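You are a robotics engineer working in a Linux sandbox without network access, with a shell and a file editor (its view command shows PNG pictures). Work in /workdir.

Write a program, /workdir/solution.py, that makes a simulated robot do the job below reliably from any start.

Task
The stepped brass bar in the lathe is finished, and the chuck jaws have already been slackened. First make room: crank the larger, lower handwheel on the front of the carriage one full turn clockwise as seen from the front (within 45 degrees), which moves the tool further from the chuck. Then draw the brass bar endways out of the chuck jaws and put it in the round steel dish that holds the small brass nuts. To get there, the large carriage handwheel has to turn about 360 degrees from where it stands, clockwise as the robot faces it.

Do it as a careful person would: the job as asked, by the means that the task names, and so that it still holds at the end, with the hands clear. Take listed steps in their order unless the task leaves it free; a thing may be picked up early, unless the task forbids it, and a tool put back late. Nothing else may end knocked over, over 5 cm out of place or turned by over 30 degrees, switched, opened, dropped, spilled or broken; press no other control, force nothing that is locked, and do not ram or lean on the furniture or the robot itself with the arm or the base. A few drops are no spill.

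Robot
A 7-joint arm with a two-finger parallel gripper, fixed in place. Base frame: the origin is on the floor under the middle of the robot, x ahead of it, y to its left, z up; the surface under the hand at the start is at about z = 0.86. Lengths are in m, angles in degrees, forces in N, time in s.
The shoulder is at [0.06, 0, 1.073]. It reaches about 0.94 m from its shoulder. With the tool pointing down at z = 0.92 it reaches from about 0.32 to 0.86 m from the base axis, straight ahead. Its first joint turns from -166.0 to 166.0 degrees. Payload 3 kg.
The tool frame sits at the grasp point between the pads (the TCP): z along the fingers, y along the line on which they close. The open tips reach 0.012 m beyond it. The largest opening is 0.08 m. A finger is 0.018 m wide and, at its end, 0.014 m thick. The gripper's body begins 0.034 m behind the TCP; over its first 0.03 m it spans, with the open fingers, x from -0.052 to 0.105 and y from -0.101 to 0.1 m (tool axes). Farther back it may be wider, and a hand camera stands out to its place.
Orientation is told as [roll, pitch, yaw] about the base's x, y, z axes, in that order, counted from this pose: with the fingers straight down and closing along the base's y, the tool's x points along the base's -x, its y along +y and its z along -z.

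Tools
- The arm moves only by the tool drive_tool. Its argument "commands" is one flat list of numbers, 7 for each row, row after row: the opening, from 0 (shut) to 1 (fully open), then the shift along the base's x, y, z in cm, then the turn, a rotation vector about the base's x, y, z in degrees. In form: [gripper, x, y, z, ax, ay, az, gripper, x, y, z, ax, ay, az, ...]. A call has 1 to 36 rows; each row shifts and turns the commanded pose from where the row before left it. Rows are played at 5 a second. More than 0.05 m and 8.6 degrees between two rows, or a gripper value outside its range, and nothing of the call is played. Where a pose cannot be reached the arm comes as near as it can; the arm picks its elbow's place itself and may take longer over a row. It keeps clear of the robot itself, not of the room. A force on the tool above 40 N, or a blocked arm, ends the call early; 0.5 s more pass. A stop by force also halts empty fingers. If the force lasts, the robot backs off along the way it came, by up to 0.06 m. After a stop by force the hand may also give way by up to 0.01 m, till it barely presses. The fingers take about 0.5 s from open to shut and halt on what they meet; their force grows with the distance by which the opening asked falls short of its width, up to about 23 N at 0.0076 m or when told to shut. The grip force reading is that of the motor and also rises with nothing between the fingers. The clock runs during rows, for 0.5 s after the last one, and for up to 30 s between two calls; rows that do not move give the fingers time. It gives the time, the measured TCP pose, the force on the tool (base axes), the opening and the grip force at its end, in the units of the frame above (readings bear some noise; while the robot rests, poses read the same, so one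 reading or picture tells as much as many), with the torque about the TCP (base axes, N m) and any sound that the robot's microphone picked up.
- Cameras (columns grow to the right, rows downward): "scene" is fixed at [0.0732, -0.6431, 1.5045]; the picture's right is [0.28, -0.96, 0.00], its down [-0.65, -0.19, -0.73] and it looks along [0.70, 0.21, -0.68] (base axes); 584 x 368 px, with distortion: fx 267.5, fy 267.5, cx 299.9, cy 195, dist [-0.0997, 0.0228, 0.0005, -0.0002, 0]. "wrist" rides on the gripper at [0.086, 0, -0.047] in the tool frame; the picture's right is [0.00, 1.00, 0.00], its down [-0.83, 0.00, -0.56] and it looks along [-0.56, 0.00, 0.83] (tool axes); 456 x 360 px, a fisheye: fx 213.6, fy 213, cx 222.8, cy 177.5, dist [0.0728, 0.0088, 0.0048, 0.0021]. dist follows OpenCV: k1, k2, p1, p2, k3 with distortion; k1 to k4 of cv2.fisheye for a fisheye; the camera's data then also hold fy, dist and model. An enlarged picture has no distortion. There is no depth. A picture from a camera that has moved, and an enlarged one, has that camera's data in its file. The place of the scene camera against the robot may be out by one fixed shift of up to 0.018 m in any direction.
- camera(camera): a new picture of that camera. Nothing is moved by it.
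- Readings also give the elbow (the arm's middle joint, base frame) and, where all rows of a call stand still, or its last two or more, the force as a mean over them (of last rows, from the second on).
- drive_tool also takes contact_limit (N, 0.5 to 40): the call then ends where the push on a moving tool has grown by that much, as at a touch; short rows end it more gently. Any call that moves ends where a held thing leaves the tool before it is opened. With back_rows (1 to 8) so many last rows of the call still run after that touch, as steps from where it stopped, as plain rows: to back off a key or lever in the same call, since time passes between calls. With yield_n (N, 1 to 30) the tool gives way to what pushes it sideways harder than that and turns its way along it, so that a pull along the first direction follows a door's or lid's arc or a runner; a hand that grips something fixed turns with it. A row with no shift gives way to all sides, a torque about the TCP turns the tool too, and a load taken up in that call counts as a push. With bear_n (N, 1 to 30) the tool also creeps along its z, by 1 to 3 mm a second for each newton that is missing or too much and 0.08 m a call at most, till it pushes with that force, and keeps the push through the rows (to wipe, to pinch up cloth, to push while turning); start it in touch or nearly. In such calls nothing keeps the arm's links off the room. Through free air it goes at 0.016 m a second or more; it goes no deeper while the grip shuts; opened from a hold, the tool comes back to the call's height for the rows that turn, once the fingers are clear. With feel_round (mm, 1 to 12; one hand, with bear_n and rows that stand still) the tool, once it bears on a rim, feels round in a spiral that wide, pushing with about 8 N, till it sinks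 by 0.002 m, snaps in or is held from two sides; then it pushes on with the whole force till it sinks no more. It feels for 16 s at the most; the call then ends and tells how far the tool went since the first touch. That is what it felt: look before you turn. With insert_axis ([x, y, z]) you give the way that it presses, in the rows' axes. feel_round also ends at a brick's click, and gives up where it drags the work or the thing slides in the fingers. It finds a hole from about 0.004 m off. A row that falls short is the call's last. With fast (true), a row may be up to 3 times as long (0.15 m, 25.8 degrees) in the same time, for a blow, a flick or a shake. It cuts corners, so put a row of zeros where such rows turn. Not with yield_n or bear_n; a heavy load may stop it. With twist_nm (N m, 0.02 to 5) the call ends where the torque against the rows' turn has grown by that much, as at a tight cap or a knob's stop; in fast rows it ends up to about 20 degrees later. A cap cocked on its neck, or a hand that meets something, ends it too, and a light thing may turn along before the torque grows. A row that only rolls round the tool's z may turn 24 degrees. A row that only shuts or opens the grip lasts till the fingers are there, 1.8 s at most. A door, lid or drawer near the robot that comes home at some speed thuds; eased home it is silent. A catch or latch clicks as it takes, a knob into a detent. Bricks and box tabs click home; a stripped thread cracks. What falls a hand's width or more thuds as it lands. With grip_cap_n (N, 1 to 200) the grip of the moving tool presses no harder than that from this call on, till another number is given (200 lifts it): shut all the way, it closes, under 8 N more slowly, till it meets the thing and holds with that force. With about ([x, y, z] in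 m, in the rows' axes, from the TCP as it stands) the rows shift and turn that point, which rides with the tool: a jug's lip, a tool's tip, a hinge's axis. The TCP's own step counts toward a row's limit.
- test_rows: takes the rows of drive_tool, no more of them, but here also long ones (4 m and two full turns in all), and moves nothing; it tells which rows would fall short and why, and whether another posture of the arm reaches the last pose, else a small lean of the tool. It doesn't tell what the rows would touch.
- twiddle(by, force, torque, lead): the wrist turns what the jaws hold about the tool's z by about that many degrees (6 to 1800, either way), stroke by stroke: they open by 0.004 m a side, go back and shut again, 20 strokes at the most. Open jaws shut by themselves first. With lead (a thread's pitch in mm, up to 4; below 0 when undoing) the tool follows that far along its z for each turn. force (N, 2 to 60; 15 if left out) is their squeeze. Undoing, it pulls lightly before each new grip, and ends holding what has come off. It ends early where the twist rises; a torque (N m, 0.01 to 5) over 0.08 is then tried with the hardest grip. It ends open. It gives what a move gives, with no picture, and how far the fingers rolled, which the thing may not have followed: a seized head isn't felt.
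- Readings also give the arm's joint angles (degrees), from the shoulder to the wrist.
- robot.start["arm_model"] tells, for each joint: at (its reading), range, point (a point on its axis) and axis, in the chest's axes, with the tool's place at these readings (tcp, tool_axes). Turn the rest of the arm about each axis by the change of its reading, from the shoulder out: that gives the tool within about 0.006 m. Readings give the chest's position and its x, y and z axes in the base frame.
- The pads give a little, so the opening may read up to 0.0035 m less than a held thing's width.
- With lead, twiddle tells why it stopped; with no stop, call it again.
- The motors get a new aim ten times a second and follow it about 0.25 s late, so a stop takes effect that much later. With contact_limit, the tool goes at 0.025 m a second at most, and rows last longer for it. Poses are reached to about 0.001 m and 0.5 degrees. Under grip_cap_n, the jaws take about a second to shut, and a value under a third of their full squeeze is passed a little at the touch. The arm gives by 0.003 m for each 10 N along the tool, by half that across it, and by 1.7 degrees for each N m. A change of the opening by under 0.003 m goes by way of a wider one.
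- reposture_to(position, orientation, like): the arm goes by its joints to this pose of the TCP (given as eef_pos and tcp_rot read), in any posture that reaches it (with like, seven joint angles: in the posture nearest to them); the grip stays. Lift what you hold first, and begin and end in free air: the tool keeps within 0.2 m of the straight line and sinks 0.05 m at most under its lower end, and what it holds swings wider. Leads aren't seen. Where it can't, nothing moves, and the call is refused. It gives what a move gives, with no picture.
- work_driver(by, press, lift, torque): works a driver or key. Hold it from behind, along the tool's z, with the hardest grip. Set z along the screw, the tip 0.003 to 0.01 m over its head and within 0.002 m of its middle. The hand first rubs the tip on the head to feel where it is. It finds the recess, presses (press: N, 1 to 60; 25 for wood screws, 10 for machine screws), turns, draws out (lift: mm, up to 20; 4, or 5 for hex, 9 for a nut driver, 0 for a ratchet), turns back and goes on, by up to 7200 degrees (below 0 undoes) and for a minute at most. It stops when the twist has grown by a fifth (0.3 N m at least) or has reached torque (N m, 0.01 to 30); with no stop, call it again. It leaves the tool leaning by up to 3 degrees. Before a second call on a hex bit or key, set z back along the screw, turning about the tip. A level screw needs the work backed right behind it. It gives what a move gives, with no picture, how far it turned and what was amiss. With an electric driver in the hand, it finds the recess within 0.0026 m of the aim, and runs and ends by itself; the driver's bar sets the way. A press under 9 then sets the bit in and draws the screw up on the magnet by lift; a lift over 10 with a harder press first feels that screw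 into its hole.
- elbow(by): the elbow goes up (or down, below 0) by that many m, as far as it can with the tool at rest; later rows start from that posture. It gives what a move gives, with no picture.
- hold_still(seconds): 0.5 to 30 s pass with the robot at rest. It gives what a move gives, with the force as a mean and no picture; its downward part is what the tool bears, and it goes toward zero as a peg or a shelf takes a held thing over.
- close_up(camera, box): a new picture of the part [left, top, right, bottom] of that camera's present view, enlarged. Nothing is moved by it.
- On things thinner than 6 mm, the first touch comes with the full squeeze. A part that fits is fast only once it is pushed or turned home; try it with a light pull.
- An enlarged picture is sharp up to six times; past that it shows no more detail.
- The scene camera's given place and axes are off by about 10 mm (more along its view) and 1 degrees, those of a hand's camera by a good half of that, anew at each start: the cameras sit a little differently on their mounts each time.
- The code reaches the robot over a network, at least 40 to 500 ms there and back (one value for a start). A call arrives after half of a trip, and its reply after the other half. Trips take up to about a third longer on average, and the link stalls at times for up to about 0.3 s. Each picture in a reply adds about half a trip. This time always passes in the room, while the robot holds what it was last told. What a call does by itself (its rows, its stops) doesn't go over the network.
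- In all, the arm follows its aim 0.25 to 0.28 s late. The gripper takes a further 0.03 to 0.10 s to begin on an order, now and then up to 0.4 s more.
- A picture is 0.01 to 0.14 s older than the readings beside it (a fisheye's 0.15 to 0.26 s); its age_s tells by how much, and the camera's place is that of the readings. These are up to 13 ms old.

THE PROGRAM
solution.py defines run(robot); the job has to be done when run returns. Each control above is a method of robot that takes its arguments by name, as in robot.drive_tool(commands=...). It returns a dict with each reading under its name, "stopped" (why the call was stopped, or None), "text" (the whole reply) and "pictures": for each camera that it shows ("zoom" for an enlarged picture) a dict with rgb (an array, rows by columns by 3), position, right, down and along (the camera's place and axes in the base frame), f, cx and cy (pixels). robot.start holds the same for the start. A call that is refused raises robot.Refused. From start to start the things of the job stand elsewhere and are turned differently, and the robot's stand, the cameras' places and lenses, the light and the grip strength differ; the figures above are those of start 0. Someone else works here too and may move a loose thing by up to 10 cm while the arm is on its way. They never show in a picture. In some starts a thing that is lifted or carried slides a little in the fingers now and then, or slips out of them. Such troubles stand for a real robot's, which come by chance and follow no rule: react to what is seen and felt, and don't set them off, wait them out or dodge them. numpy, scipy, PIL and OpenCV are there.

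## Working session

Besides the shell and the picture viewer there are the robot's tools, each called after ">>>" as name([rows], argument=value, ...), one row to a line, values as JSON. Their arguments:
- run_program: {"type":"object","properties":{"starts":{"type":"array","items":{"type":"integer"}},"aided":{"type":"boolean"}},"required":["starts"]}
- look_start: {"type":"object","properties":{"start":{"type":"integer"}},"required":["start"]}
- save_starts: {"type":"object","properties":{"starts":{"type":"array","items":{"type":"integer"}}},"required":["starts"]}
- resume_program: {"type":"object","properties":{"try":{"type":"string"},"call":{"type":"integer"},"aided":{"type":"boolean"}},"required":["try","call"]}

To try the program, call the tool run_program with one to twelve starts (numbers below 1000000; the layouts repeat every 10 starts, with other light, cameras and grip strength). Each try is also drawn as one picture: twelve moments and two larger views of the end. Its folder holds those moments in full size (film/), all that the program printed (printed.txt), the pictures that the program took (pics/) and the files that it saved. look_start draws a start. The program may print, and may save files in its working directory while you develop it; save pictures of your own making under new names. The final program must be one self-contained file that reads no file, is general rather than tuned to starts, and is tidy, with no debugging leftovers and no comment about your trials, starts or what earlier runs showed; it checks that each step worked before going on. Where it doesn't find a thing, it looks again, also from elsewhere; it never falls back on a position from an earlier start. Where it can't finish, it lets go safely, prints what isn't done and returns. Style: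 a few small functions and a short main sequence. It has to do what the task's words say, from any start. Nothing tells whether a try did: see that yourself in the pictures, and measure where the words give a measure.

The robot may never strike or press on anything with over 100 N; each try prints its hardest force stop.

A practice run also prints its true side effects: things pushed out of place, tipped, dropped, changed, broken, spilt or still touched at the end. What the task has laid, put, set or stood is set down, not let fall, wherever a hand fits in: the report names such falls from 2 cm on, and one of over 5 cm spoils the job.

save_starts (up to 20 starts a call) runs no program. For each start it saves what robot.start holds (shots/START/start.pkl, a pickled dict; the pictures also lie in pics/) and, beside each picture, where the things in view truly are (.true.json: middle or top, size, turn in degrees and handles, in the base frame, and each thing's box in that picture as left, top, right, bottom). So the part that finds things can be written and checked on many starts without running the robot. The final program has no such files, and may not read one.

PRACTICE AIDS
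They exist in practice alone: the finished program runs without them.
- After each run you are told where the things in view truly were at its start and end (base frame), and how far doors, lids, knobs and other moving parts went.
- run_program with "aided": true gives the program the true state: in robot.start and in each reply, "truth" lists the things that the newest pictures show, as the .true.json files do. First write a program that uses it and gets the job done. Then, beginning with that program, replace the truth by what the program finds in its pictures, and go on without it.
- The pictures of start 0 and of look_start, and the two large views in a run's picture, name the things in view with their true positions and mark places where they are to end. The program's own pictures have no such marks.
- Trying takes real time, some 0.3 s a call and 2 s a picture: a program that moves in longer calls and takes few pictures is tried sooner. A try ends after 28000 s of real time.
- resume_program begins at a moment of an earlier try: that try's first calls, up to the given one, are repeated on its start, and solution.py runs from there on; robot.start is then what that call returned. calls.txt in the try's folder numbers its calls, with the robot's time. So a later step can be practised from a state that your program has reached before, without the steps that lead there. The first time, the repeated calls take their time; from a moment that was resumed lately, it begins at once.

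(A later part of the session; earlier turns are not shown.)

>>> run_program(starts=[22,23,25,27,29])

```text
start 22: the program ran to its end; ended at 180 s after 116 calls; force stops 0; side effects: none; picture: runs/018_start22/film.png
truly, at the start (base frame, m): large carriage handwheel middle [0.64, 0.231, 0.92], turned to 1890.0 degrees (shut 0.0, open 360.0); stepped brass bar middle [0.592, 0.483, 1.051], turned 45.0 degrees; steel parts dish middle [0.296, 0.218, 0.881], turned -35.0 degrees; cross slide handwheel middle [0.626, 0.197, 0.998], turned to 0.0 degrees (shut 0.0, open 360.0); tool post lever middle [0.673, 0.278, 1.101], turned to 0.0 degrees (shut 0.0, open 90.0); spare union nut middle [0.317, 0.203, 0.878], turned -35.0 degrees; spare union nut middle [0.288, 0.193, 0.878], turned 57.0 degrees; spare union nut middle [0.316, 0.233, 0.878], turned -12.0 degrees; swarf-covered tool holder middle [0.67, 0.335, 1.073], turned -45.0 degrees; spare union nut middle [0.27, 0.217, 0.878], turned 34.0 degrees; spare union nut middle [0.287, 0.242, 0.878], turned 11.0 degrees; top slide middle [0.703, 0.282, 1.038], slid to -0.0 (shut -0.008, open 0.03); chuck jaw middle [0.574, 0.469, 1.045], slid to 0.0008 (shut -0.001, open 0.009); cross slide middle [0.719, 0.286, 1.004], slid to 0.0 (shut -0.02, open 0.012); direction switch middle [0.394, 0.486, 0.985], turned to 45.0 degrees (shut -45.0, open 45.0); feed lever middle [0.704, 0.172, 0.93], turned to 0.0 degrees (shut 0.0, open 50.0)
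truly, at the end (base frame, m): large carriage handwheel middle [0.654, 0.217, 0.92], turned to 2251.9 degrees (shut 0.0, open 360.0); stepped brass bar middle [0.33, 0.215, 0.878], turned 176.0 degrees; steel parts dish middle [0.296, 0.218, 0.881], turned -35.0 degrees; spare union nut middle [0.316, 0.233, 0.878], turned -12.0 degrees; spare union nut middle [0.287, 0.242, 0.878], turned 11.0 degrees; spare union nut middle [0.317, 0.203, 0.878], turned -35.0 degrees; spare union nut middle [0.27, 0.217, 0.878], turned 34.0 degrees; spare union nut middle [0.288, 0.193, 0.878], turned 57.0 degrees; direction switch middle [0.394, 0.486, 0.985], turned to 45.0 degrees (shut -45.0, open 45.0); red stop button middle [0.392, 0.488, 0.932], slid to -0.0 (shut 0.0, open 0.005); green start button middle [0.336, 0.546, 0.932], slid to -0.0 (shut 0.0, open 0.005); cross slide handwheel middle [0.64, 0.183, 0.998], turned to 0.2 degrees (shut 0.0, open 360.0); chuck jaw middle [0.574, 0.469, 1.045], slid to 0.0008 (shut -0.001, open 0.009); lathe chuck middle [0.564, 0.511, 1.052], turned to 0.0 degrees (shut 0.0, open 360.0); swarf-covered tool holder middle [0.684, 0.321, 1.073], turned -45.0 degrees; chuck jaw middle [0.594, 0.488, 1.075], slid to 0.0008 (shut -0.001, open 0.009)
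truly, parts that move: large carriage handwheel turns from 0 (shut) to 360 (open) degrees: 1890 at the start, 1887.3 to 2251.9 on the way, 2251.9 at the end; cross slide handwheel turns from 0 (shut) to 360 (open) degrees: 0 at the start, 0 to 0.2 on the way, 0.2 at the end; tool post lever turns from 0 (shut) to 90 (open) degrees: 0 at the start, 0 to 0 on the way, 0 at the end; top slide slides from -8 (shut) to 30 (open) mm: -0 at the start, -0 to -0 on the way, -0 at the end; chuck jaw slides from -1 (shut) to 9 (open) mm: 0.8 at the start, 0.8 to 0.8 on the way, 0.8 at the end; cross slide slides from -20 (shut) to 12 (open) mm: 0 at the start, 0 to 0 on the way, 0 at the end; direction switch turns from -45 (shut) to 45 (open) degrees: 45 at the start, 45 to 45 on the way, 45 at the end; feed lever turns from 0 (shut) to 50 (open) degrees: 0 at the start, 0 to 0.1 on the way, 0.1 at the end
wheel 0.1492119 [ 0.0018  0.0026 -0.0007] 0
3,4,4,4,3,4,5,3,4,6,4,5,wheel 0.14347357 [-0.0004 -0.0101  0.0004] 2
bar [ 0.0023 -0.003  -0.0046] 0.21514732
grip 0.0068 [ 0. -1. -0.] grip 0.0072 [-1. -3. -1.] dish 0.19307645 0.12559399 831 [ 0.298  0.217 -0.001]
over 0.11971423 [-0.0011  0.001   0.    ]
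at [ 0.0011 -0.0025  0.0014]

start 23: the program ran to its end; ended at 161 s after 116 calls; force stops 0; side effects: none; picture: runs/018_start23/film.png
truly, at the start (base frame, m): large carriage handwheel middle [0.616, -0.289, 0.92], turned to 1890.0 degrees (shut 0.0, open 360.0); stepped brass bar middle [0.76, -0.077, 1.051], turned 0.0 degrees; steel parts dish middle [0.448, 0.032, 0.881], turned -24.0 degrees; cross slide handwheel middle [0.582, -0.304, 0.998], turned to 0.0 degrees (shut 0.0, open 360.0); tool post lever middle [0.673, -0.28, 1.101], turned to 0.0 degrees (shut 0.0, open 90.0); swarf-covered tool holder middle [0.71, -0.237, 1.073], turned -90.0 degrees; top slide middle [0.696, -0.298, 1.038], slid to -0.0 (shut -0.008, open 0.03); cross slide middle [0.71, -0.306, 1.004], slid to 0.0 (shut -0.02, open 0.012); feed lever middle [0.619, -0.376, 0.93], turned to 0.0 degrees (shut 0.0, open 50.0); small top slide handwheel middle [0.696, -0.409, 1.033], turned to 0.0 degrees (shut 0.0, open 360.0); spare union nut middle [0.446, 0.006, 0.878], turned 68.0 degrees; chuck jaw middle [0.738, -0.075, 1.045], slid to 0.0008 (shut -0.001, open 0.009); spare union nut middle [0.423, 0.026, 0.878], turned 45.0 degrees; spare union nut middle [0.472, 0.021, 0.878], turned -24.0 degrees; chuck jaw middle [0.765, -0.075, 1.075], slid to 0.0008 (shut -0.001, open 0.009)
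truly, at the end (base frame, m): large carriage handwheel middle [0.616, -0.309, 0.92], turned to 2248.5 degrees (shut 0.0, open 360.0); stepped brass bar middle [0.45, 0.074, 0.878], turned 86.0 degrees; steel parts dish middle [0.448, 0.032, 0.881], turned -24.0 degrees; direction switch middle [0.622, 0.065, 0.985], turned to 45.0 degrees (shut -45.0, open 45.0); spare union nut middle [0.472, 0.021, 0.878], turned -24.0 degrees; spare union nut middle [0.465, 0.051, 0.878], turned -1.0 degrees; red stop button middle [0.623, 0.068, 0.932], slid to -0.0 (shut 0.0, open 0.005); spare union nut middle [0.446, 0.006, 0.878], turned 68.0 degrees; speed dial middle [0.623, 0.142, 0.987], turned to 40.0 degrees (shut -120.0, open 120.0); spare union nut middle [0.435, 0.054, 0.878], turned 22.0 degrees; spare union nut middle [0.423, 0.026, 0.878], turned 45.0 degrees; green start button middle [0.624, 0.148, 0.932], slid to -0.0 (shut 0.0, open 0.005); chuck jaw middle [0.737, -0.075, 1.045], slid to 0.001 (shut -0.001, open 0.009); lathe chuck middle [0.759, -0.038, 1.052], turned to -0.1 degrees (shut 0.0, open 360.0); black rubber mat middle [0.766, 0.101, 1.127], turned -90.0 degrees; chuck jaw middle [0.766, -0.075, 1.075], slid to 0.001 (shut -0.001, open 0.009)
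truly, parts that move: large carriage handwheel turns from 0 (shut) to 360 (open) degrees: 1890 at the start, 1889.7 to 2248.5 on the way, 2248.5 at the end; cross slide handwheel turns from 0 (shut) to 360 (open) degrees: 0 at the start, 0 to 0.2 on the way, 0.2 at the end; tool post lever turns from 0 (shut) to 90 (open) degrees: 0 at the start, 0 to 0 on the way, 0 at the end; top slide slides from -8 (shut) to 30 (open) mm: -0 at the start, -0 to -0 on the way, -0 at the end; cross slide slides from -20 (shut) to 12 (open) mm: 0 at the start, 0 to 0 on the way, 0 at the end; feed lever turns from 0 (shut) to 50 (open) degrees: 0 at the start, 0 to 0.1 on the way, 0.1 at the end; small top slide handwheel turns from 0 (shut) to 360 (open) degrees: 0 at the start, 0 to 0 on the way, 0 at the end; chuck jaw slides from -1 (shut) to 9 (open) mm: 0.8 at the start, 0.8 to 1 on the way, 1 at the end
wheel 0.14363112 [ 0.0016 -0.0022  0.    ] 0
5,5,4,5,3,6,6,5,4,3,3,5,wheel 0.14118405 [-0.0003 -0.0097  0.0004] -2
bar [ 0.0015 -0.0004 -0.0031] 0.2233586
grip 0.0072 [-1. -0. -0.] grip 0.0071 [-0. -1.  0.] dish 0.20925808 0.12329387 775 [0.448 0.034 0.   ]
over 0.11085548 [-0.0012 -0.0016  0.    ]
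at [-0.0007  0.0008  0.0003]

start 25: the program ran to its end; ended at 220 s after 119 calls; force stops 0; side effects: none; picture: runs/018_start25/film.png
truly, at the start (base frame, m): large carriage handwheel middle [0.569, 0.302, 0.92], turned to 1890.0 degrees (shut 0.0, open 360.0); stepped brass bar middle [0.521, 0.553, 1.051], turned 45.0 degrees; steel parts dish middle [0.193, 0.404, 0.881], turned -136.0 degrees; cross slide handwheel middle [0.555, 0.268, 0.998], turned to 0.0 degrees (shut 0.0, open 360.0); tool post lever middle [0.603, 0.349, 1.101], turned to 0.0 degrees (shut 0.0, open 90.0); small top slide handwheel middle [0.711, 0.273, 1.033], turned to 0.0 degrees (shut 0.0, open 360.0); top slide middle [0.633, 0.352, 1.038], slid to -0.0 (shut -0.008, open 0.03); feed lever middle [0.633, 0.243, 0.93], turned to 0.0 degrees (shut 0.0, open 50.0); tailstock clamp lever middle [0.808, 0.193, 1.043], turned to 0.0 degrees (shut 0.0, open 60.0); swarf-covered tool holder middle [0.599, 0.406, 1.073], turned -45.0 degrees; cross slide middle [0.648, 0.357, 1.004], slid to 0.0 (shut -0.02, open 0.012); tailstock quill middle [0.761, 0.314, 1.052], slid to 0.0 (shut 0.0, open 0.036); lathe carriage middle [0.675, 0.37, 0.967], slid to 0.105 (shut -0.024, open 0.13); tailstock middle [0.84, 0.239, 1.002], slid to -0.04 (shut -0.04, open 0.14); tailstock handwheel middle [0.894, 0.181, 1.054], turned to 0.0 degrees (shut 0.0, open 360.0)
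truly, at the end (base frame, m): large carriage handwheel middle [0.584, 0.288, 0.92], turned to 2252.6 degrees (shut 0.0, open 360.0); stepped brass bar middle [0.222, 0.43, 0.878], turned 175.0 degrees; steel parts dish middle [0.193, 0.404, 0.881], turned -136.0 degrees; direction switch middle [0.323, 0.557, 0.985], turned to 45.0 degrees (shut -45.0, open 45.0); spare union nut middle [0.219, 0.408, 0.878], turned -90.0 degrees; spare union nut middle [0.197, 0.429, 0.878], turned -67.0 degrees; spare union nut middle [0.205, 0.381, 0.878], turned -113.0 degrees; spare union nut middle [0.17, 0.415, 0.878], turned -44.0 degrees; spare union nut middle [0.174, 0.386, 0.878], turned -136.0 degrees; speed dial middle [0.269, 0.611, 0.987], turned to 40.0 degrees (shut -120.0, open 120.0); red stop button middle [0.321, 0.559, 0.932], slid to -0.0 (shut 0.0, open 0.005); green start button middle [0.266, 0.616, 0.932], slid to -0.0 (shut 0.0, open 0.005); chuck jaw middle [0.504, 0.539, 1.045], slid to 0.0008 (shut -0.001, open 0.009); lathe chuck middle [0.493, 0.581, 1.052], turned to 0.0 degrees (shut 0.0, open 360.0); black rubber mat middle [0.4, 0.684, 1.127], turned -45.0 degrees; chuck jaw middle [0.523, 0.559, 1.075], slid to 0.0008 (shut -0.001, open 0.009)
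truly, parts that move: large carriage handwheel turns from 0 (shut) to 360 (open) degrees: 1890 at the start, 1890 to 2252.6 on the way, 2252.6 at the end; cross slide handwheel turns from 0 (shut) to 360 (open) degrees: 0 at the start, 0 to 0.2 on the way, 0.2 at the end; tool post lever turns from 0 (shut) to 90 (open) degrees: 0 at the start, 0 to 0 on the way, 0 at the end; small top slide handwheel turns from 0 (shut) to 360 (open) degrees: 0 at the start, 0 to 0 on the way, 0 at the end; top slide slides from -8 (shut) to 30 (open) mm: -0 at the start, -0 to -0 on the way, -0 at the end; feed lever turns from 0 (shut) to 50 (open) degrees: 0 at the start, 0 to 0.1 on the way, 0.1 at the end; tailstock clamp lever turns from 0 (shut) to 60 (open) degrees: 0 at the start, 0 to 0 on the way, 0 at the end; cross slide slides from -20 (shut) to 12 (open) mm: 0 at the start, 0 to 0 on the way, 0 at the end
wheel 0.15395771 [ 0.0016  0.0004 -0.0004] 0
3,3,5,5,3,4,3,4,5,7,3,4,wheel 0.15493889 [ 0.0008 -0.0097 -0.0004] 2
bar [ 0.0015 -0.0019 -0.0034] 0.23090397
grip 0.0066 [1. 4. 1.] grip 0.0076 [ 1. -2. -1.] dish 0.21860482 0.18328874 775 [ 0.195  0.404 -0.   ]
over 0.17563191 [-0.0003  0.0003  0.    ]
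at [ 0.0009 -0.0014  0.0002]

start 27: the program ran to its end; ended at 189 s after 116 calls; force stops 0; side effects: none; picture: runs/018_start27/film.png
truly, at the start (base frame, m): large carriage handwheel middle [0.676, 0.196, 0.92], turned to 1890.0 degrees (shut 0.0, open 360.0); stepped brass bar middle [0.627, 0.447, 1.051], turned 45.0 degrees; steel parts dish middle [0.215, 0.412, 0.881], turned -165.0 degrees
truly, at the end (base frame, m): large carriage handwheel middle [0.69, 0.182, 0.92], turned to 2252.9 degrees (shut 0.0, open 360.0); stepped brass bar middle [0.25, 0.421, 0.878], turned -164.0 degrees; steel parts dish middle [0.215, 0.412, 0.881], turned -165.0 degrees; speed dial middle [0.375, 0.505, 0.987], turned to 40.0 degrees (shut -120.0, open 120.0); spare union nut middle [0.231, 0.432, 0.878], turned -96.0 degrees; spare union nut middle [0.239, 0.403, 0.878], turned -119.0 degrees; spare union nut middle [0.2, 0.433, 0.878], turned -73.0 degrees; spare union nut middle [0.214, 0.386, 0.878], turned -142.0 degrees; green start button middle [0.372, 0.51, 0.932], slid to -0.0 (shut 0.0, open 0.005); spare union nut middle [0.19, 0.405, 0.878], turned -165.0 degrees; direction switch middle [0.429, 0.451, 0.985], turned to 45.0 degrees (shut -45.0, open 45.0); red isolator switch middle [0.174, 0.59, 0.93], turned to 90.0 degrees (shut 0.0, open 90.0); red stop button middle [0.427, 0.453, 0.932], slid to -0.0 (shut 0.0, open 0.005); belt door middle [0.405, 0.676, 1.015], turned to 0.0 degrees (shut 0.0, open 88.0); black rubber mat middle [0.506, 0.578, 1.127], turned -45.0 degrees; chuck key middle [0.084, 0.663, 0.866], turned 137.0 degrees
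truly, parts that move: large carriage handwheel turns from 0 (shut) to 360 (open) degrees: 1890 at the start, 1887.4 to 2252.9 on the way, 2252.9 at the end; tool post lever turns from 0 (shut) to 90 (open) degrees: 0 at the start, 0 to 0 on the way, 0 at the end; direction switch turns from -45 (shut) to 45 (open) degrees: 45 at the start, 45 to 45 on the way, 45 at the end; cross slide handwheel turns from 0 (shut) to 360 (open) degrees: 0 at the start, 0 to 0.2 on the way, 0.2 at the end; chuck jaw slides from -1 (shut) to 9 (open) mm: 0.8 at the start, 0.8 to 0.8 on the way, 0.8 at the end; lathe chuck turns from 0 (shut) to 360 (open) degrees: -0 at the start, -0 to -0 on the way, -0 at the end; top slide slides from -8 (shut) to 30 (open) mm: -0 at the start, -0 to -0 on the way, -0 at the end; red stop button slides from 0 (shut) to 5 (open) mm: -0 at the start, -0 to -0 on the way, -0 at the end
wheel 0.14428006 [ 0.0018  0.0022 -0.0003] 0
2,2,7,3,5,5,4,4,3,6,3,3,wheel 0.14681077 [ 0.0001 -0.0101  0.    ] 2
bar [ 0.0023 -0.0015 -0.0042] 0.19599569
grip 0.0074 [-0.  2. -1.] grip 0.0074 [ 0.  4. -1.] dish 0.20721582 0.13878323 777 [ 0.216  0.412 -0.   ]
over 0.14589117 [-0.0008 -0.0008  0.    ]
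at [0.0008 0.0004 0.0019]

start 29: the program ran to its end; ended at 179 s after 116 calls; force stops 0; side effects: none; picture: runs/018_start29/film.png
truly, at the start (base frame, m): large carriage handwheel middle [0.373, -0.64, 0.92], turned to 1890.0 degrees (shut 0.0, open 360.0); stepped brass bar middle [0.624, -0.591, 1.051], turned -45.0 degrees; steel parts dish middle [0.519, -0.172, 0.881], turned 12.0 degrees; cross slide handwheel middle [0.338, -0.626, 0.998], turned to 0.0 degrees (shut 0.0, open 360.0); tool post lever middle [0.419, -0.673, 1.101], turned to 0.0 degrees (shut 0.0, open 90.0); swarf-covered tool holder middle [0.476, -0.67, 1.073], turned -135.0 degrees; direction switch middle [0.628, -0.394, 0.985], turned to 45.0 degrees (shut -45.0, open 45.0)
truly, at the end (base frame, m): large carriage handwheel middle [0.359, -0.654, 0.92], turned to 2250.2 degrees (shut 0.0, open 360.0); stepped brass bar middle [0.51, -0.206, 0.878], turned 83.0 degrees; steel parts dish middle [0.519, -0.172, 0.881], turned 12.0 degrees; spare union nut middle [0.532, -0.195, 0.878], turned 104.0 degrees; spare union nut middle [0.544, -0.167, 0.878], turned 12.0 degrees; spare union nut middle [0.502, -0.192, 0.878], turned 81.0 degrees; spare union nut middle [0.522, -0.147, 0.878], turned 35.0 degrees; spare union nut middle [0.495, -0.162, 0.878], turned 58.0 degrees; speed dial middle [0.682, -0.34, 0.987], turned to 40.0 degrees (shut -120.0, open 120.0); direction switch middle [0.628, -0.394, 0.985], turned to 45.0 degrees (shut -45.0, open 45.0); green start button middle [0.687, -0.336, 0.932], slid to -0.0 (shut 0.0, open 0.005); red stop button middle [0.63, -0.392, 0.932], slid to -0.0 (shut 0.0, open 0.005); red isolator switch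 middle [0.767, -0.138, 0.93], turned to 90.0 degrees (shut 0.0, open 90.0); black rubber mat middle [0.755, -0.47, 1.127], turned -135.0 degrees; belt door middle [0.853, -0.369, 1.015], turned to 0.0 degrees (shut 0.0, open 88.0); lathe chuck middle [0.652, -0.563, 1.052], turned to -0.0 degrees (shut 0.0, open 360.0)
truly, parts that move: large carriage handwheel turns from 0 (shut) to 360 (open) degrees: 1890 at the start, 1885.2 to 2250.2 on the way, 2250.2 at the end; cross slide handwheel turns from 0 (shut) to 360 (open) degrees: 0 at the start, 0 to 0.2 on the way, 0.2 at the end; tool post lever turns from 0 (shut) to 90 (open) degrees: 0 at the start, 0 to 0 on the way, 0 at the end; direction switch turns from -45 (shut) to 45 (open) degrees: 45 at the start, 45 to 45 on the way, 45 at the end; chuck jaw slides from -1 (shut) to 9 (open) mm: 0.8 at the start, 0.8 to 0.8 on the way, 0.8 at the end; lathe chuck turns from 0 (shut) to 360 (open) degrees: -0 at the start, -0 to -0 on the way, -0 at the end; red stop button slides from 0 (shut) to 5 (open) mm: -0 at the start, -0 to -0 on the way, -0 at the end; speed dial turns from -120 (shut) to 120 (open) degrees: 40 at the start, 40 to 40 on the way, 40 at the end
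wheel 0.1446174 [0.0019 0.0004 0.0004] 0
3,3,4,4,2,5,4,4,3,5,2,3,wheel 0.14311692 [ 0.0004 -0.0105 -0.0004] 0
bar [ 0.0012 -0.0019 -0.0031] 0.20009372
grip 0.0069 [-0.  1.  0.] grip 0.0074 [-0. -0.  1.] dish 0.21830201 0.14701493 831 [ 0.518 -0.173  0.   ]
over 0.13635178 [-0.0001  0.0001  0.    ]
at [-0.0015  0.0011 -0.0004]
```

```bash
cd /workdir && cat dev/main.py
```

```text
"""Cranks the lathe's carriage back one turn, then moves the brass bar from the chuck to the dish.

The lathe's frame has its origin on the floor under the large handwheel's pivot, x pointing into
the lathe and y along the bed towards the chuck. Lengths are in m, angles in degrees.
"""
from itertools import combinations, product

import cv2
import numpy as np
from scipy.ndimage import binary_opening, gaussian_filter, map_coordinates, maximum_filter
from scipy.optimize import least_squares
from scipy.spatial.transform import Rotation

X, Y, Z = np.eye(3)
DOWN = np.diag([-1.0, 1.0, -1.0])
FULL_OPENING = 0.08
FINGERTIP = 0.012

BENCH = 0.86
TRAY_FRONT = -0.094
STOP_BUTTON = np.array([-0.013, 0.357, 0.932])
BUTTON_SPACING = 0.08
WHEEL = np.array([-0.0237, 0.0, 0.918])
SMALL_WHEEL = np.array([-0.0571, -0.0131, 0.9974])
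HANDLE_RADIUS = 0.034
HANDLE_GRIP = -0.055
TRAVEL_PER_TURN = 0.02
BAR_TIP = np.array([0.124, 0.1725, 1.051])
BAR_LENGTH = 0.08
CHUCK_FACE = 0.0443
NUT_TOP = 0.883

# Hand postures that keep the camera off the small wheel and the gripper off the tray. Columns:
# handle angle, dip, lean, heading, and the handle's place between the pads (tool x, tool z).
CRANK_POSTURES = np.array([
    (0, 9, -3, 5, 0.001, 0.003),
    (30, 9, 3, 5, 0.0, 0.003),
    (60, 12, 18, 5, 0.0, 0.003),
    (90, 20, 27, 5, -0.001, 0.004),
    (120, 25, 23, 12, -0.0015, 0.005),
    (150, 28, 20, 19, -0.0025, 0.006),
    (165, 35, 26, 20, -0.003, 0.006),
    (180, 36, 23, 20, -0.0025, 0.006),
    (210, 33, 16, 14, -0.001, 0.005),
    (240, 26, 9, 8, 0.0, 0.004),
    (270, 17, 3, 5, 0.0, 0.003),
    (315, 11, -3, 5, 0.0, 0.003),
])


class GiveUp(Exception):
    """A step could not be completed."""


class Dropped(Exception):
    """The bar is no longer between the fingers."""


def turn(axis, degrees):
    return Rotation.from_rotvec(np.radians(degrees) * axis).as_matrix()


def bearing(vector):
    return np.degrees(np.arctan2(vector[1], vector[0]))


def wrapped(degrees):
    return (degrees + 180) % 360 - 180


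def unit(vectors):
    return vectors / np.linalg.norm(vectors, axis=-1, keepdims=True)


class Frame:
    """An upright frame: an origin and a yaw in the base frame."""

    def __init__(self, origin, yaw=0.0):
        self.origin, self.yaw, self.axes = np.asarray(origin, float), yaw, turn(Z, yaw)

    def __call__(self, points):
        return self.origin + np.asarray(points) @ self.axes.T

    def local(self, points):
        return (points - self.origin) @ self.axes

    def shifted(self, offset):
        return Frame(self(offset), self.yaw)


class View:
    """A picture together with the camera that took it."""

    def __init__(self, picture, position=None):
        self.picture = picture
        self.rgb = np.asarray(picture["rgb"], np.float32)
        self.position = np.array(picture["position"] if position is None else position, float)
        axes = np.column_stack([picture[name] for name in ("right", "down", "along")])
        self.axes = Rotation.from_matrix(axes).as_matrix()
        self.centre = np.array([picture["cx"], picture["cy"]])
        self.focal = np.array([picture["f"], picture.get("fy", picture["f"])])

    def corrected(self, error):
        """The same view with the camera's mounting error (shift, rotation vector) taken out."""
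        view = View(self.picture, self.position + self.axes @ error[:3])
        view.axes = self.axes @ Rotation.from_rotvec(error[3:]).as_matrix()
        return view

    def lens(self, rays):
        """Pixels at which rays, given in the camera's axes, are seen."""
        if self.picture.get("model") != "fisheye":
            return self.centre + self.focal * rays[..., :2] / np.maximum(rays[..., 2:], 1e-4)
        side = np.linalg.norm(rays[..., :2], axis=-1, keepdims=True) + 1e-9
        angle = np.arctan2(side, rays[..., 2:])
        radius = angle * np.polyval([*self.picture["dist"][::-1], 1], angle ** 2)
        return self.centre + self.focal * rays[..., :2] * radius / side

    def pixels(self, points):
        return self.lens((points - self.position) @ self.axes)

    def colours(self, points):
        """Red, green and blue at these points; zero outside the picture."""
        u, v = np.moveaxis(self.pixels(points), -1, 0)
        return [map_coordinates(self.rgb[..., k], [v, u], order=1) for k in range(3)]


class Arm:
    """Moves the tool to absolute poses and takes pictures with the hand camera."""

    def __init__(self, robot):
        self.robot, self.opening = robot, FULL_OPENING
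        self.read(robot.start, resync=True)
        self.camera = View(robot.start["pictures"]["wrist"])
        self.mount = (self.camera.position - self.position) @ self.axes, self.axes.T @ self.camera.axes
        self.camera_error = np.zeros(6)

    def read(self, reply, resync=False):
        self.position, self.width = np.array(reply["eef_pos"]), reply["gripper_width"]
        self.axes = Rotation.from_euler("xyz", reply["tcp_rot"], degrees=True).as_matrix() @ DOWN
        self.joints, self.force = reply["joint angles"], np.array(reply["force"])
        stopped = bool(reply.get("stopped")) or "out of reach" in reply.get("text", "")
        if stopped: print('STOP', (reply['stopped'] or 'reach')[:60])
        if resync or stopped:
            self.aim = self.position, self.axes
        return not stopped

    def rows(self, poses, step):
        rows, (position, axes) = [], self.aim
        for next_position, next_axes in poses:
            shift = next_position - position
            spin = Rotation.from_matrix(next_axes @ axes.T).as_rotvec(degrees=True)
            count = int(max(np.linalg.norm(shift) / step, np.linalg.norm(spin) / 8)) + 1
            row = [self.opening / FULL_OPENING, *(100 * shift / count), *(spin / count)]
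            rows += [[float(value) for value in row]] * count
            position, axes = next_position, next_axes
        return rows

    def reaches(self, poses):
        rows = self.rows(poses, 0.04)[:36]
        return "would fall short" not in self.robot.test_rows(commands=sum(rows, []))["text"]

    def follow(self, poses, step=0.04, **limits):
        """Goes through the poses; tells whether it did so without being stopped."""
        rows, self.aim = self.rows(poses, step), poses[-1]
        for first in range(0, len(rows), 36):
            reply = self.robot.drive_tool(commands=sum(rows[first:first + 36], []), **limits)
            if not self.read(reply):
                return False
        return True

    def move(self, position, axes=None, **limits):
        return self.follow([(position, self.aim[1] if axes is None else axes)], **limits)

    def shift(self, offset, **limits):
        return self.move(self.aim[0] + offset, **limits)

    def fingers(self, opening, **limits):
        self.opening = opening
        self.follow([self.aim], **limits)

    def reposture(self, position, axes, like):
        angles = Rotation.from_matrix(axes @ DOWN).as_euler("xyz", degrees=True)
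        self.aim = position, axes
        self.read(self.robot.reposture_to(position=position.tolist(), orientation=angles.tolist(),
                                          like=[float(angle) for angle in like]))

    def look(self, target=None, half=130):
        """The hand camera's whole picture, or an enlarged part of it around a point."""
        self.read(self.robot.hold_still(seconds=0.5))
        if target is None:
            picture = self.robot.camera(camera="wrist")["pictures"]["wrist"]
        else:
            ray = ((target - self.position) @ self.axes - self.mount[0]) @ self.mount[1]
            size = np.array(self.camera.rgb.shape[1::-1])
            u, v = np.clip(self.camera.lens(ray), half, size - half).astype(int).tolist()
            box = [u - half, v - half, u + half, v + half]
            picture = self.robot.close_up(camera="wrist", box=box)["pictures"]["zoom"]
        return View(picture, self.position + self.axes @ self.mount[0]).corrected(self.camera_error)

    def facing(self, eye, target, roll=0.0):
        """The tool pose that puts the hand camera at the eye point, looking at the target."""
        along = unit(target - eye)
        right = unit(np.cross(Z, along))
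        camera = turn(along, roll) @ np.column_stack([right, np.cross(along, right), along])
        axes = camera @ self.mount[1].T
        return eye - axes @ self.mount[0], axes


def grid(centre, half, step):
    """A level square of points around a centre."""
    line = np.arange(-half, half + step / 2, step)
    x, y = np.meshgrid(line, line, indexing="ij")
    return centre + np.stack([x, y, 0 * x], -1)


def find_tray_edge(views):
    """A frame on the line where the wooden bench meets the front of the lathe's blue tray."""
    found = []
    for view in views:
        points = grid(np.r_[view.position[:2], BENCH + 0.003], 0.7, 0.003)
        red, _, blue = view.colours(points)
        tray, wood = blue > 1.35 * red + 5, red > 1.15 * blue + 3
        found.append(points[maximum_filter(tray, 7) & maximum_filter(wood, 7)])
    points, best = np.vstack(found), (0,)
    for yaw in np.arange(-180, 180, 0.5):
        counts, edges = np.histogram(points @ turn(Z, yaw)[:, 0], np.arange(0.2, 1.2, 0.004))
        best = max(best, (counts.max(), yaw, edges[counts.argmax()] + 0.002))
    if best[0] < 60:
        return None
    edge = Frame(turn(Z, best[1]) @ [best[2], 0, 0], best[1])
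    for band in (0.02, 0.012, 0.012):
        x, y, _ = edge.local(points).T
        slope, offset = np.polyfit(y[abs(x) < band], x[abs(x) < band], 1)
        edge = Frame(edge([offset, 0, 0]), edge.yaw - np.degrees(np.arctan(slope)))
    return edge


def find_lathe(views):
    """The lathe's frame, roughly: from the tray's edge and the red and green buttons behind it."""
    edge = find_tray_edge(views)
    if edge is None:
        return None
    y = np.arange(-1, 1, 0.002)
    x = STOP_BUTTON[0] - TRAY_FRONT + np.arange(-0.012, 0.013, 0.002)
    spots = np.stack(np.meshgrid(x, y, STOP_BUTTON[2]), -1)[:, :, 0]
    score = 0
    for view in views:
        red, green, blue = gaussian_filter(view.colours(edge(spots)), (0, 2, 2))
        redness = ((red - np.maximum(green, blue)) / (red + 20)).max(1)
        red, green, blue = gaussian_filter(view.colours(edge(spots + BUTTON_SPACING * Y)), (0, 2, 2))
        greenness = ((green - (red + blue) / 2) / (green + 20)).max(1)
        score = score + np.clip(redness - 0.2, 0, 1) * np.clip(greenness - 0.1, 0, 1)
    if score.max() < 0.01:
        return None
    return edge.shifted([-TRAY_FRONT, y[score.argmax()] - STOP_BUTTON[1], 0])


def camera_error(views):
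    """The hand camera's mounting error, from features that several views share."""
    sift, features, pairs = cv2.SIFT_create(contrastThreshold=0.01), [], []
    for view in views:
        keys, codes = sift.detectAndCompute(cv2.cvtColor(view.rgb.astype(np.uint8), cv2.COLOR_RGB2GRAY), None)
        flat = (np.array([key.pt for key in keys]) - view.centre) / view.focal
        features.append((view, unit(np.c_[flat, np.ones(len(flat))]), codes))
    for (one, rays, codes), (other, other_rays, other_codes) in combinations(features, 2):
        matches = [best for best, second in cv2.BFMatcher().knnMatch(codes, other_codes, 2)
                   if best.distance < 0.7 * second.distance]
        if len(matches) > 12:
            pairs.append((one, rays[[match.queryIdx for match in matches]],
                          other, other_rays[[match.trainIdx for match in matches]]))

    def misses(error):
        spin, out = Rotation.from_rotvec(error[3:]).as_matrix(), [0.02 * error]
        for one, rays, other, other_rays in pairs:
            base = one.position - other.position + (one.axes - other.axes) @ error[:3]
            a, b = rays @ (one.axes @ spin).T, other_rays @ (other.axes @ spin).T
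            plane_a, plane_b = np.cross(base, a), np.cross(base, b)
            out.append((plane_a * b).sum(1) / np.sqrt((plane_a ** 2 + plane_b ** 2).sum(1)))
        return np.concatenate(out)

    error = np.zeros(6)
    for scale in (0.02, 0.005, 0.001):
        fit = least_squares(misses, error, loss="cauchy", f_scale=scale, x_scale=0.01)
        error = fit.x
    return error if (abs(fit.fun) < 0.002).sum() > 150 else None


def ring(centre, axis, radius, thickness=0.0):
    """A hoop as a tube: points on its middle line, its direction there, and half its thickness."""
    spokes = np.array([turn(axis, angle) @ np.roll(axis, 1) for angle in range(0, 360, 6)])
    return centre + radius * spokes, np.cross(axis, spokes), thickness


def rod(start, end, thickness=0.0, count=12):
    points = np.linspace(start, end, count)
    return points, np.tile(unit(points[-1] - points[0]), (count, 1)), thickness


def outline_strength(views, frame, tubes, offsets, blur):
    """How sharply the pictures change across the tubes' outlines, for each offset of the tubes."""
    strengths = []
    for view, (middles, directions, thickness) in product(views, tubes):
        middles, directions = frame(middles), directions @ frame.axes.T
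        across = np.cross(directions, middles - view.position)
        half = thickness / np.sqrt(1 - thickness ** 2 / (across ** 2).sum(1, keepdims=True))
        middles = middles + (offsets @ frame.axes.T)[:, None]
        for side in (unit(across), -unit(across)):
            outside, inside = (np.array(view.colours(middles + side * (half + step))) for step in (blur, -blur))
            contrast = abs(outside - inside).sum(0) / ((outside + inside).sum(0) + 30)
            strengths.append(np.minimum(contrast, 0.3) * (outside.any(0) & inside.any(0)))
    return np.hstack(strengths).mean(1)


def fit_outline(views, frame, tubes, reach):
    """The frame, shifted by up to reach along its axes, in which the tubes fit the pictures best."""
    for step in (0.0015, 0.0004):
        offsets = np.array(list(product(*(step * np.arange(-n, n + 1) for n in np.ceil(np.array(reach) / step)))))
        strength = outline_strength(views, frame, tubes, offsets, max(step, 0.0007))
        frame, reach = frame.shifted(offsets[strength.argmax()]), np.minimum(reach, 0.0015)
    return frame, strength.max()


def handle_spot(angle, depth=HANDLE_GRIP):
    """Where the crank handle is with the wheel turned clockwise from handle-up, seen from the front."""
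    return [depth, 0, WHEEL[2]] + HANDLE_RADIUS * turn(X, angle) @ Z


def handle_angle(views, carriage):
    """The angle at which a dark peg stands out from the wheel."""
    def likeness(angle):
        peg = rod(handle_spot(angle, -0.042), handle_spot(angle, -0.059), 0.0058)
        shades = [np.mean(np.max(view.colours(carriage(peg[0])), 0)) / view.rgb.mean() for view in views]
        return outline_strength(views, carriage, [peg], np.zeros((1, 3)), 0.0012)[0] - 0.2 * max(shades)
    return max(range(-180, 180, 2), key=likeness)


def brass_spots(view, dish):
    """The brass-coloured spots on the floor of the dish."""
    points = grid(dish([0, 0, NUT_TOP - 0.002]), 0.055, 0.001)
    red, green, blue = view.colours(points)
    yellow = (np.minimum(red, 1.2 * green) - blue) / (red + 20)
    brass = binary_opening(yellow > np.median(yellow) + 0.25, np.ones((3, 3)))
    return points[brass & (np.linalg.norm(dish.local(points)[..., :2], axis=-1) < 0.055)]


def locate_lathe(arm):
    """Looks around from above until the lathe is seen."""
    views = [arm.camera]
    edge = find_tray_edge(views)
    arm.shift(max(1.28 - arm.position[2], 0) * Z)
    for direction in ([edge.yaw] if edge else []) + [0, 50, 100, 0, -50, -100]:
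        lathe = find_lathe(views)
        if lathe:
            return lathe
        arm.move(turn(Z, direction) @ [0.42, 0, 1.3], turn(Z, direction) @ DOWN)
        views.append(arm.look())
    raise GiveUp("the lathe was not found")


def survey(arm, lathe):
    """Calibrates the hand camera on views of the bench, and finds the lathe more exactly."""
    views = []
    for place in (lathe, lathe.shifted([0.03, 0.08, 0.02])):
        for eye, target, roll in (([-0.25, 0.2, 1.25], [-0.08, 0.2, BENCH], 0),
                                  ([-0.27, 0.05, 1.2], [-0.08, 0.1, BENCH], 60),
                                  ([-0.18, 0.15, 1.2], [-0.06, 0.1, BENCH], -60),
                                  ([-0.32, 0.1, 1.1], [-0.03, 0.05, 0.9], 0)):
            arm.move(*arm.facing(place(eye), place(target), roll))
            views.append(arm.look(place(target)))
        error = camera_error(views)
        if error is not None:
            arm.camera_error = error
            return find_lathe([view.corrected(error) for view in views]) or lathe
    raise GiveUp("the hand camera could not be calibrated")


def level_hand(lathe, dip, heading, lean=0):
    """Fingers towards the lathe's front with the camera on top, headed as the wrist's range allows."""
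    heading = max(heading, wrapped(bearing(lathe.origin) - lathe.yaw) + 17)
    return (lathe.axes @ turn(Z, heading) @ turn(Y, dip) @ turn(X, -lean)
            @ turn(Y, -90) @ turn(Z, 180) @ DOWN)


def see_wheel(arm, carriage, reach):
    """The carriage's frame and the handle's angle, from the front of the large wheel."""
    rims = [ring(WHEEL, X, 0.0365, 0.004), ring(SMALL_WHEEL, X, 0.026, 0.004)]
    for places in (((-0.19, -0.11, 0.94), (-0.19, -0.03, 0.94)), ((-0.2, -0.13, 0.96), (-0.18, -0.05, 0.96))):
        views = []
        for place, heading in zip(places, (30, 10)):
            arm.move(carriage(place), level_hand(carriage, 10, heading))
            views.append(arm.look(carriage([-0.03, 0, 0.945]), 90))
        found, strength = fit_outline(views, carriage, rims, reach)
        print('wheel', strength, carriage.local(found.origin).round(4), handle_angle(views, found))
        if strength > 0.09:
            return found, handle_angle(views, found)
        reach = np.maximum(reach, 0.016)
    raise GiveUp("the carriage handwheel was not found")


def crank_pose(lathe, start, angle, middle):
    """The tool's pose on the handle at this angle, within the stroke that passes `middle`."""
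    def posture(at):
        return [np.interp(at, CRANK_POSTURES[:, 0], column, period=360) for column in CRANK_POSTURES.T[1:]]
    dip, lean, _, x, z = posture(angle)
    axes = level_hand(lathe, dip, posture(middle)[2], lean)
    rolled = 0.0055 * np.radians(angle - middle) * np.sin(np.radians(middle))
    handle = lathe(handle_spot(angle) - TRAVEL_PER_TURN * (angle - start) / 360 * Y)
    return handle - axes @ [x + rolled, 0, z], axes


def clear_of_handle(lathe, position, axes):
    """The pose from which the open fingers slide onto the handle."""
    return position - 0.075 * unit(lathe.axes @ X + axes[2, 2] * Z), axes


def work_handle(arm, lathe, start, angle):
    """Turns the wheel on to one turn past its start. The handle doesn't revolve, hence short strokes."""
    stops = np.linspace(angle, start + 360, int(np.ceil((start + 360 - angle) / 30)) + 1)
    arm.fingers(0.028)
    first = crank_pose(lathe, start, angle, stops[:2].mean())
    if arm.move(*clear_of_handle(lathe, *first)) and arm.move(*first, contact_limit=6):
        for begin, end in zip(stops, stops[1:]):
            poses = [crank_pose(lathe, start, at, (begin + end) / 2) for at in np.linspace(begin, end + 3, 8)]
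            if not arm.move(*poses[0]):
                break
            arm.fingers(0, grip_cap_n=6)
            going = 0.010 < arm.width < 0.025 and arm.follow(poses[1:]) and np.linalg.norm(arm.force) < 15
            print(round(np.linalg.norm(arm.force)), end=',' if going else f' lost {arm.width};')
            arm.fingers(0.028)
            if not going:
                break
    arm.move(*clear_of_handle(lathe, *arm.aim), step=0.015)


def crank(arm, lathe):
    """Cranks the large wheel one turn clockwise; returns the lathe's exact frame."""
    arm.move(lathe([-0.2, 0.05, 1.25]), lathe.axes @ DOWN)
    arm.reposture(lathe([-0.15, 0, 1.12]), level_hand(lathe, 20, 25),
                  [bearing(lathe.origin) + 10, 10, -25, 135, 130, 60, 38])
    lathe, start = see_wheel(arm, lathe, [0.007, 0.008, 0.004])
    turned = 0
    for _ in range(8):
        work_handle(arm, lathe, start, start + turned)
        carriage, angle = see_wheel(arm, lathe.shifted(-TRAVEL_PER_TURN / 2 * Y), [0.002, 0.016, 0.002])
        by_travel = -360 * lathe.local(carriage.origin)[1] / TRAVEL_PER_TURN
        turned = by_travel + wrapped(angle - start - by_travel)
        if turned > 340:
            break
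    arm.move(lathe([-0.17, 0, 1.15]), level_hand(lathe, 20, 25))
    if abs(turned - 360) > 40:
        raise GiveUp(f"the handwheel has turned {turned:.0f} degrees")
    return lathe


def hand_over_chuck(lathe, lean, tilt):
    """Fingers down and closing across the bar, the camera on the chuck's side."""
    return lathe.axes @ turn(Y, -tilt) @ turn(X, lean) @ turn(Z, -90) @ DOWN


def see_bar_tip(arm, lathe):
    """A frame at the tip of the bar in the chuck."""
    bar = [rod(0.0015 * Y, 0.0165 * Y, 0.0025, 30), ring(-0.0011 * Y, Y, 0.0025)]
    chuck = [rod((CHUCK_FACE + 0.003) * Y, (CHUCK_FACE + 0.028) * Y, 0.056), ring(CHUCK_FACE * Y, Y, 0.056)]
    guess = lathe.shifted(BAR_TIP)
    for reach, back in ((0.004, 0.0425), (0.012, 0.06)):
        views = []
        for x, tilt in ((-0.144, 45), (-0.039, 16)):
            arm.move(guess([x, -back, 0.14]), hand_over_chuck(lathe, 5, tilt))
            views.append(arm.look(guess(0.0275 * Y), 70))
        tip, _ = fit_outline(views, guess, bar + chuck, [reach] * 3)
        print('bar', guess.local(tip.origin).round(4), fit_outline(views, tip, bar, [0.001] * 3)[1])
        if fit_outline(views, tip, bar, [0.001] * 3)[1] > 0.12:
            return tip
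    raise GiveUp("the bar was not found in the chuck")


def holding(arm):
    return 0.003 < arm.width < 0.011 and arm.opening == 0


def draw_bar(arm, lathe):
    """Draws the bar part way by its free end, then all the way with a grip at its middle."""
    direction, axes = bearing(lathe(BAR_TIP)), hand_over_chuck(lathe, 10, 16)
    arm.reposture(lathe([-0.05, 0.1, 1.25]), axes, [direction, 10, 0, 95, 5, 65, direction - lathe.yaw + 85])
    arm.fingers(0.03)
    tip = see_bar_tip(arm, lathe)
    arm.move(tip(0.0135 * Y) - 0.055 * axes[:, 2], axes)
    grip = tip(0.0135 * Y) - 0.005 * axes[:, 2]
    for pull in (0.026, 0.034):
        place, goal = grip, grip - pull * lathe.axes @ Y
        for _ in range(4):
            arm.fingers(0.022)
            if not arm.move(place, contact_limit=5):
                raise GiveUp("the fingers met something on their way to the bar")
            arm.fingers(0, grip_cap_n=200)
            if not holding(arm):
                raise GiveUp("the fingers did not close on the bar")
            give = np.clip(0.0005 * arm.force @ axes[:, 1], -0.003, 0.003) * axes[:, 1]
            print('grip', arm.width, (arm.force @ axes).round(), end=' ')
            if arm.follow([(place + give, axes), (goal + give, axes)], contact_limit=15):
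                break
            place = grip + lathe.axes @ Y * (lathe.local(arm.position) - lathe.local(grip))[1]
        else:
            raise GiveUp("the bar did not come out of the chuck")


def carry(arm, position, axes=None, **limits):
    arrived = arm.move(position, axes, **limits)
    if not arrived:
        arm.fingers(0)
    if not holding(arm):
        raise Dropped
    return arrived


def see_dish(arm, lathe):
    """The dish's frame and the spots that its nuts take up."""
    rim = [ring(0.901 * Z, Z, 0.0735, 0.0008)]
    offsets = np.array(list(product(np.arange(-0.44, -0.15, 0.005), np.arange(-0.3, 0.3, 0.005), [0])))
    for y in (0.3, 0.1, 0.45, -0.1):
        carry(arm, lathe([-0.26, y, 1.14]), lathe.axes @ DOWN)
        strength = outline_strength([arm.look()], lathe.shifted(y * Y), rim, offsets, 0.005)
        dish = lathe.shifted(y * Y + offsets[strength.argmax()])
        carry(arm, dish([0.045, 0, 1.045]))
        view = arm.look(dish(NUT_TOP * Z), 110)
        dish, s2 = fit_outline([view], dish, rim, [0.01, 0.01, 0])
        nuts = brass_spots(view, dish)
        print('dish', strength.max(), s2, len(nuts), dish.origin.round(3))
        if s2 > 0.09 and 200 < len(nuts) < 1500:
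            return dish, nuts
    raise GiveUp("the dish with the nuts was not found")


def release_poses(dish, nuts):
    """Tool poses that lay the bar beside the nuts with the fingertips just above them, best first."""
    poses = []
    for yaw, side, lean in product(range(-100, 101, 4), (-1, 1), (0, 10)):
        chord = Frame(dish.origin, bearing(dish.origin) + yaw)
        taken = (side * chord.local(nuts)[:, 1]).max()
        distance = np.clip(taken + 0.01, 0.025, 0.039)
        position = chord([0, side * distance, NUT_TOP + 0.0015 + FINGERTIP])
        merit = min(distance - taken, 0.0095) - taken / 4 - lean / 5000 + np.hypot(*position[:2]) / 200
        poses.append((merit, position, chord.axes @ turn(Y, lean) @ DOWN))
    return [pose[1:] for pose in sorted(poses, key=lambda pose: -pose[0])]


def lay_in_dish(arm, lathe):
    rim = [ring(0.901 * Z, Z, 0.0735, 0.0008)]
    for _ in range(4):
        dish, nuts = see_dish(arm, lathe)
        position, axes = next((pose for pose in release_poses(dish, nuts)[:60]
                               if arm.reaches([(pose[0] + 0.05 * Z, pose[1]), pose])), (None, None))
        if position is None:
            raise GiveUp("the dish is out of reach")
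        carry(arm, position + 0.05 * Z, axes)
        again, strength = fit_outline([arm.look(dish(NUT_TOP * Z))], dish, rim, [0.008, 0.008, 0])
        print('over', strength, (again.origin - dish.origin).round(4))
        if strength > 0.08 and np.linalg.norm(again.origin - dish.origin) < 0.005:
            carry(arm, position, contact_limit=3)
            print('at', (arm.position - position).round(4))
            arm.fingers(0.014)
            arm.shift(0.04 * Z, step=0.01)
            arm.fingers(FULL_OPENING)
            arm.move(dish([0.045, 0, 1.045]), lathe.axes @ DOWN)
            arm.look(dish(NUT_TOP * Z), 110)
            return
        carry(arm, position + 0.15 * Z)
    raise GiveUp("the dish did not stay in its place")


def run(robot):
    arm = Arm(robot)
    try:
        lathe = crank(arm, survey(arm, locate_lathe(arm)))
        draw_bar(arm, lathe)
        carry(arm, arm.aim[0] + 0.05 * Z)
        carry(arm, lathe([-0.15, 0.15, 1.12]))
        lay_in_dish(arm, lathe)
    except (GiveUp, Dropped) as trouble:
        print("Not done:", repr(trouble), lathe.local(arm.position))
        arm.look()
```

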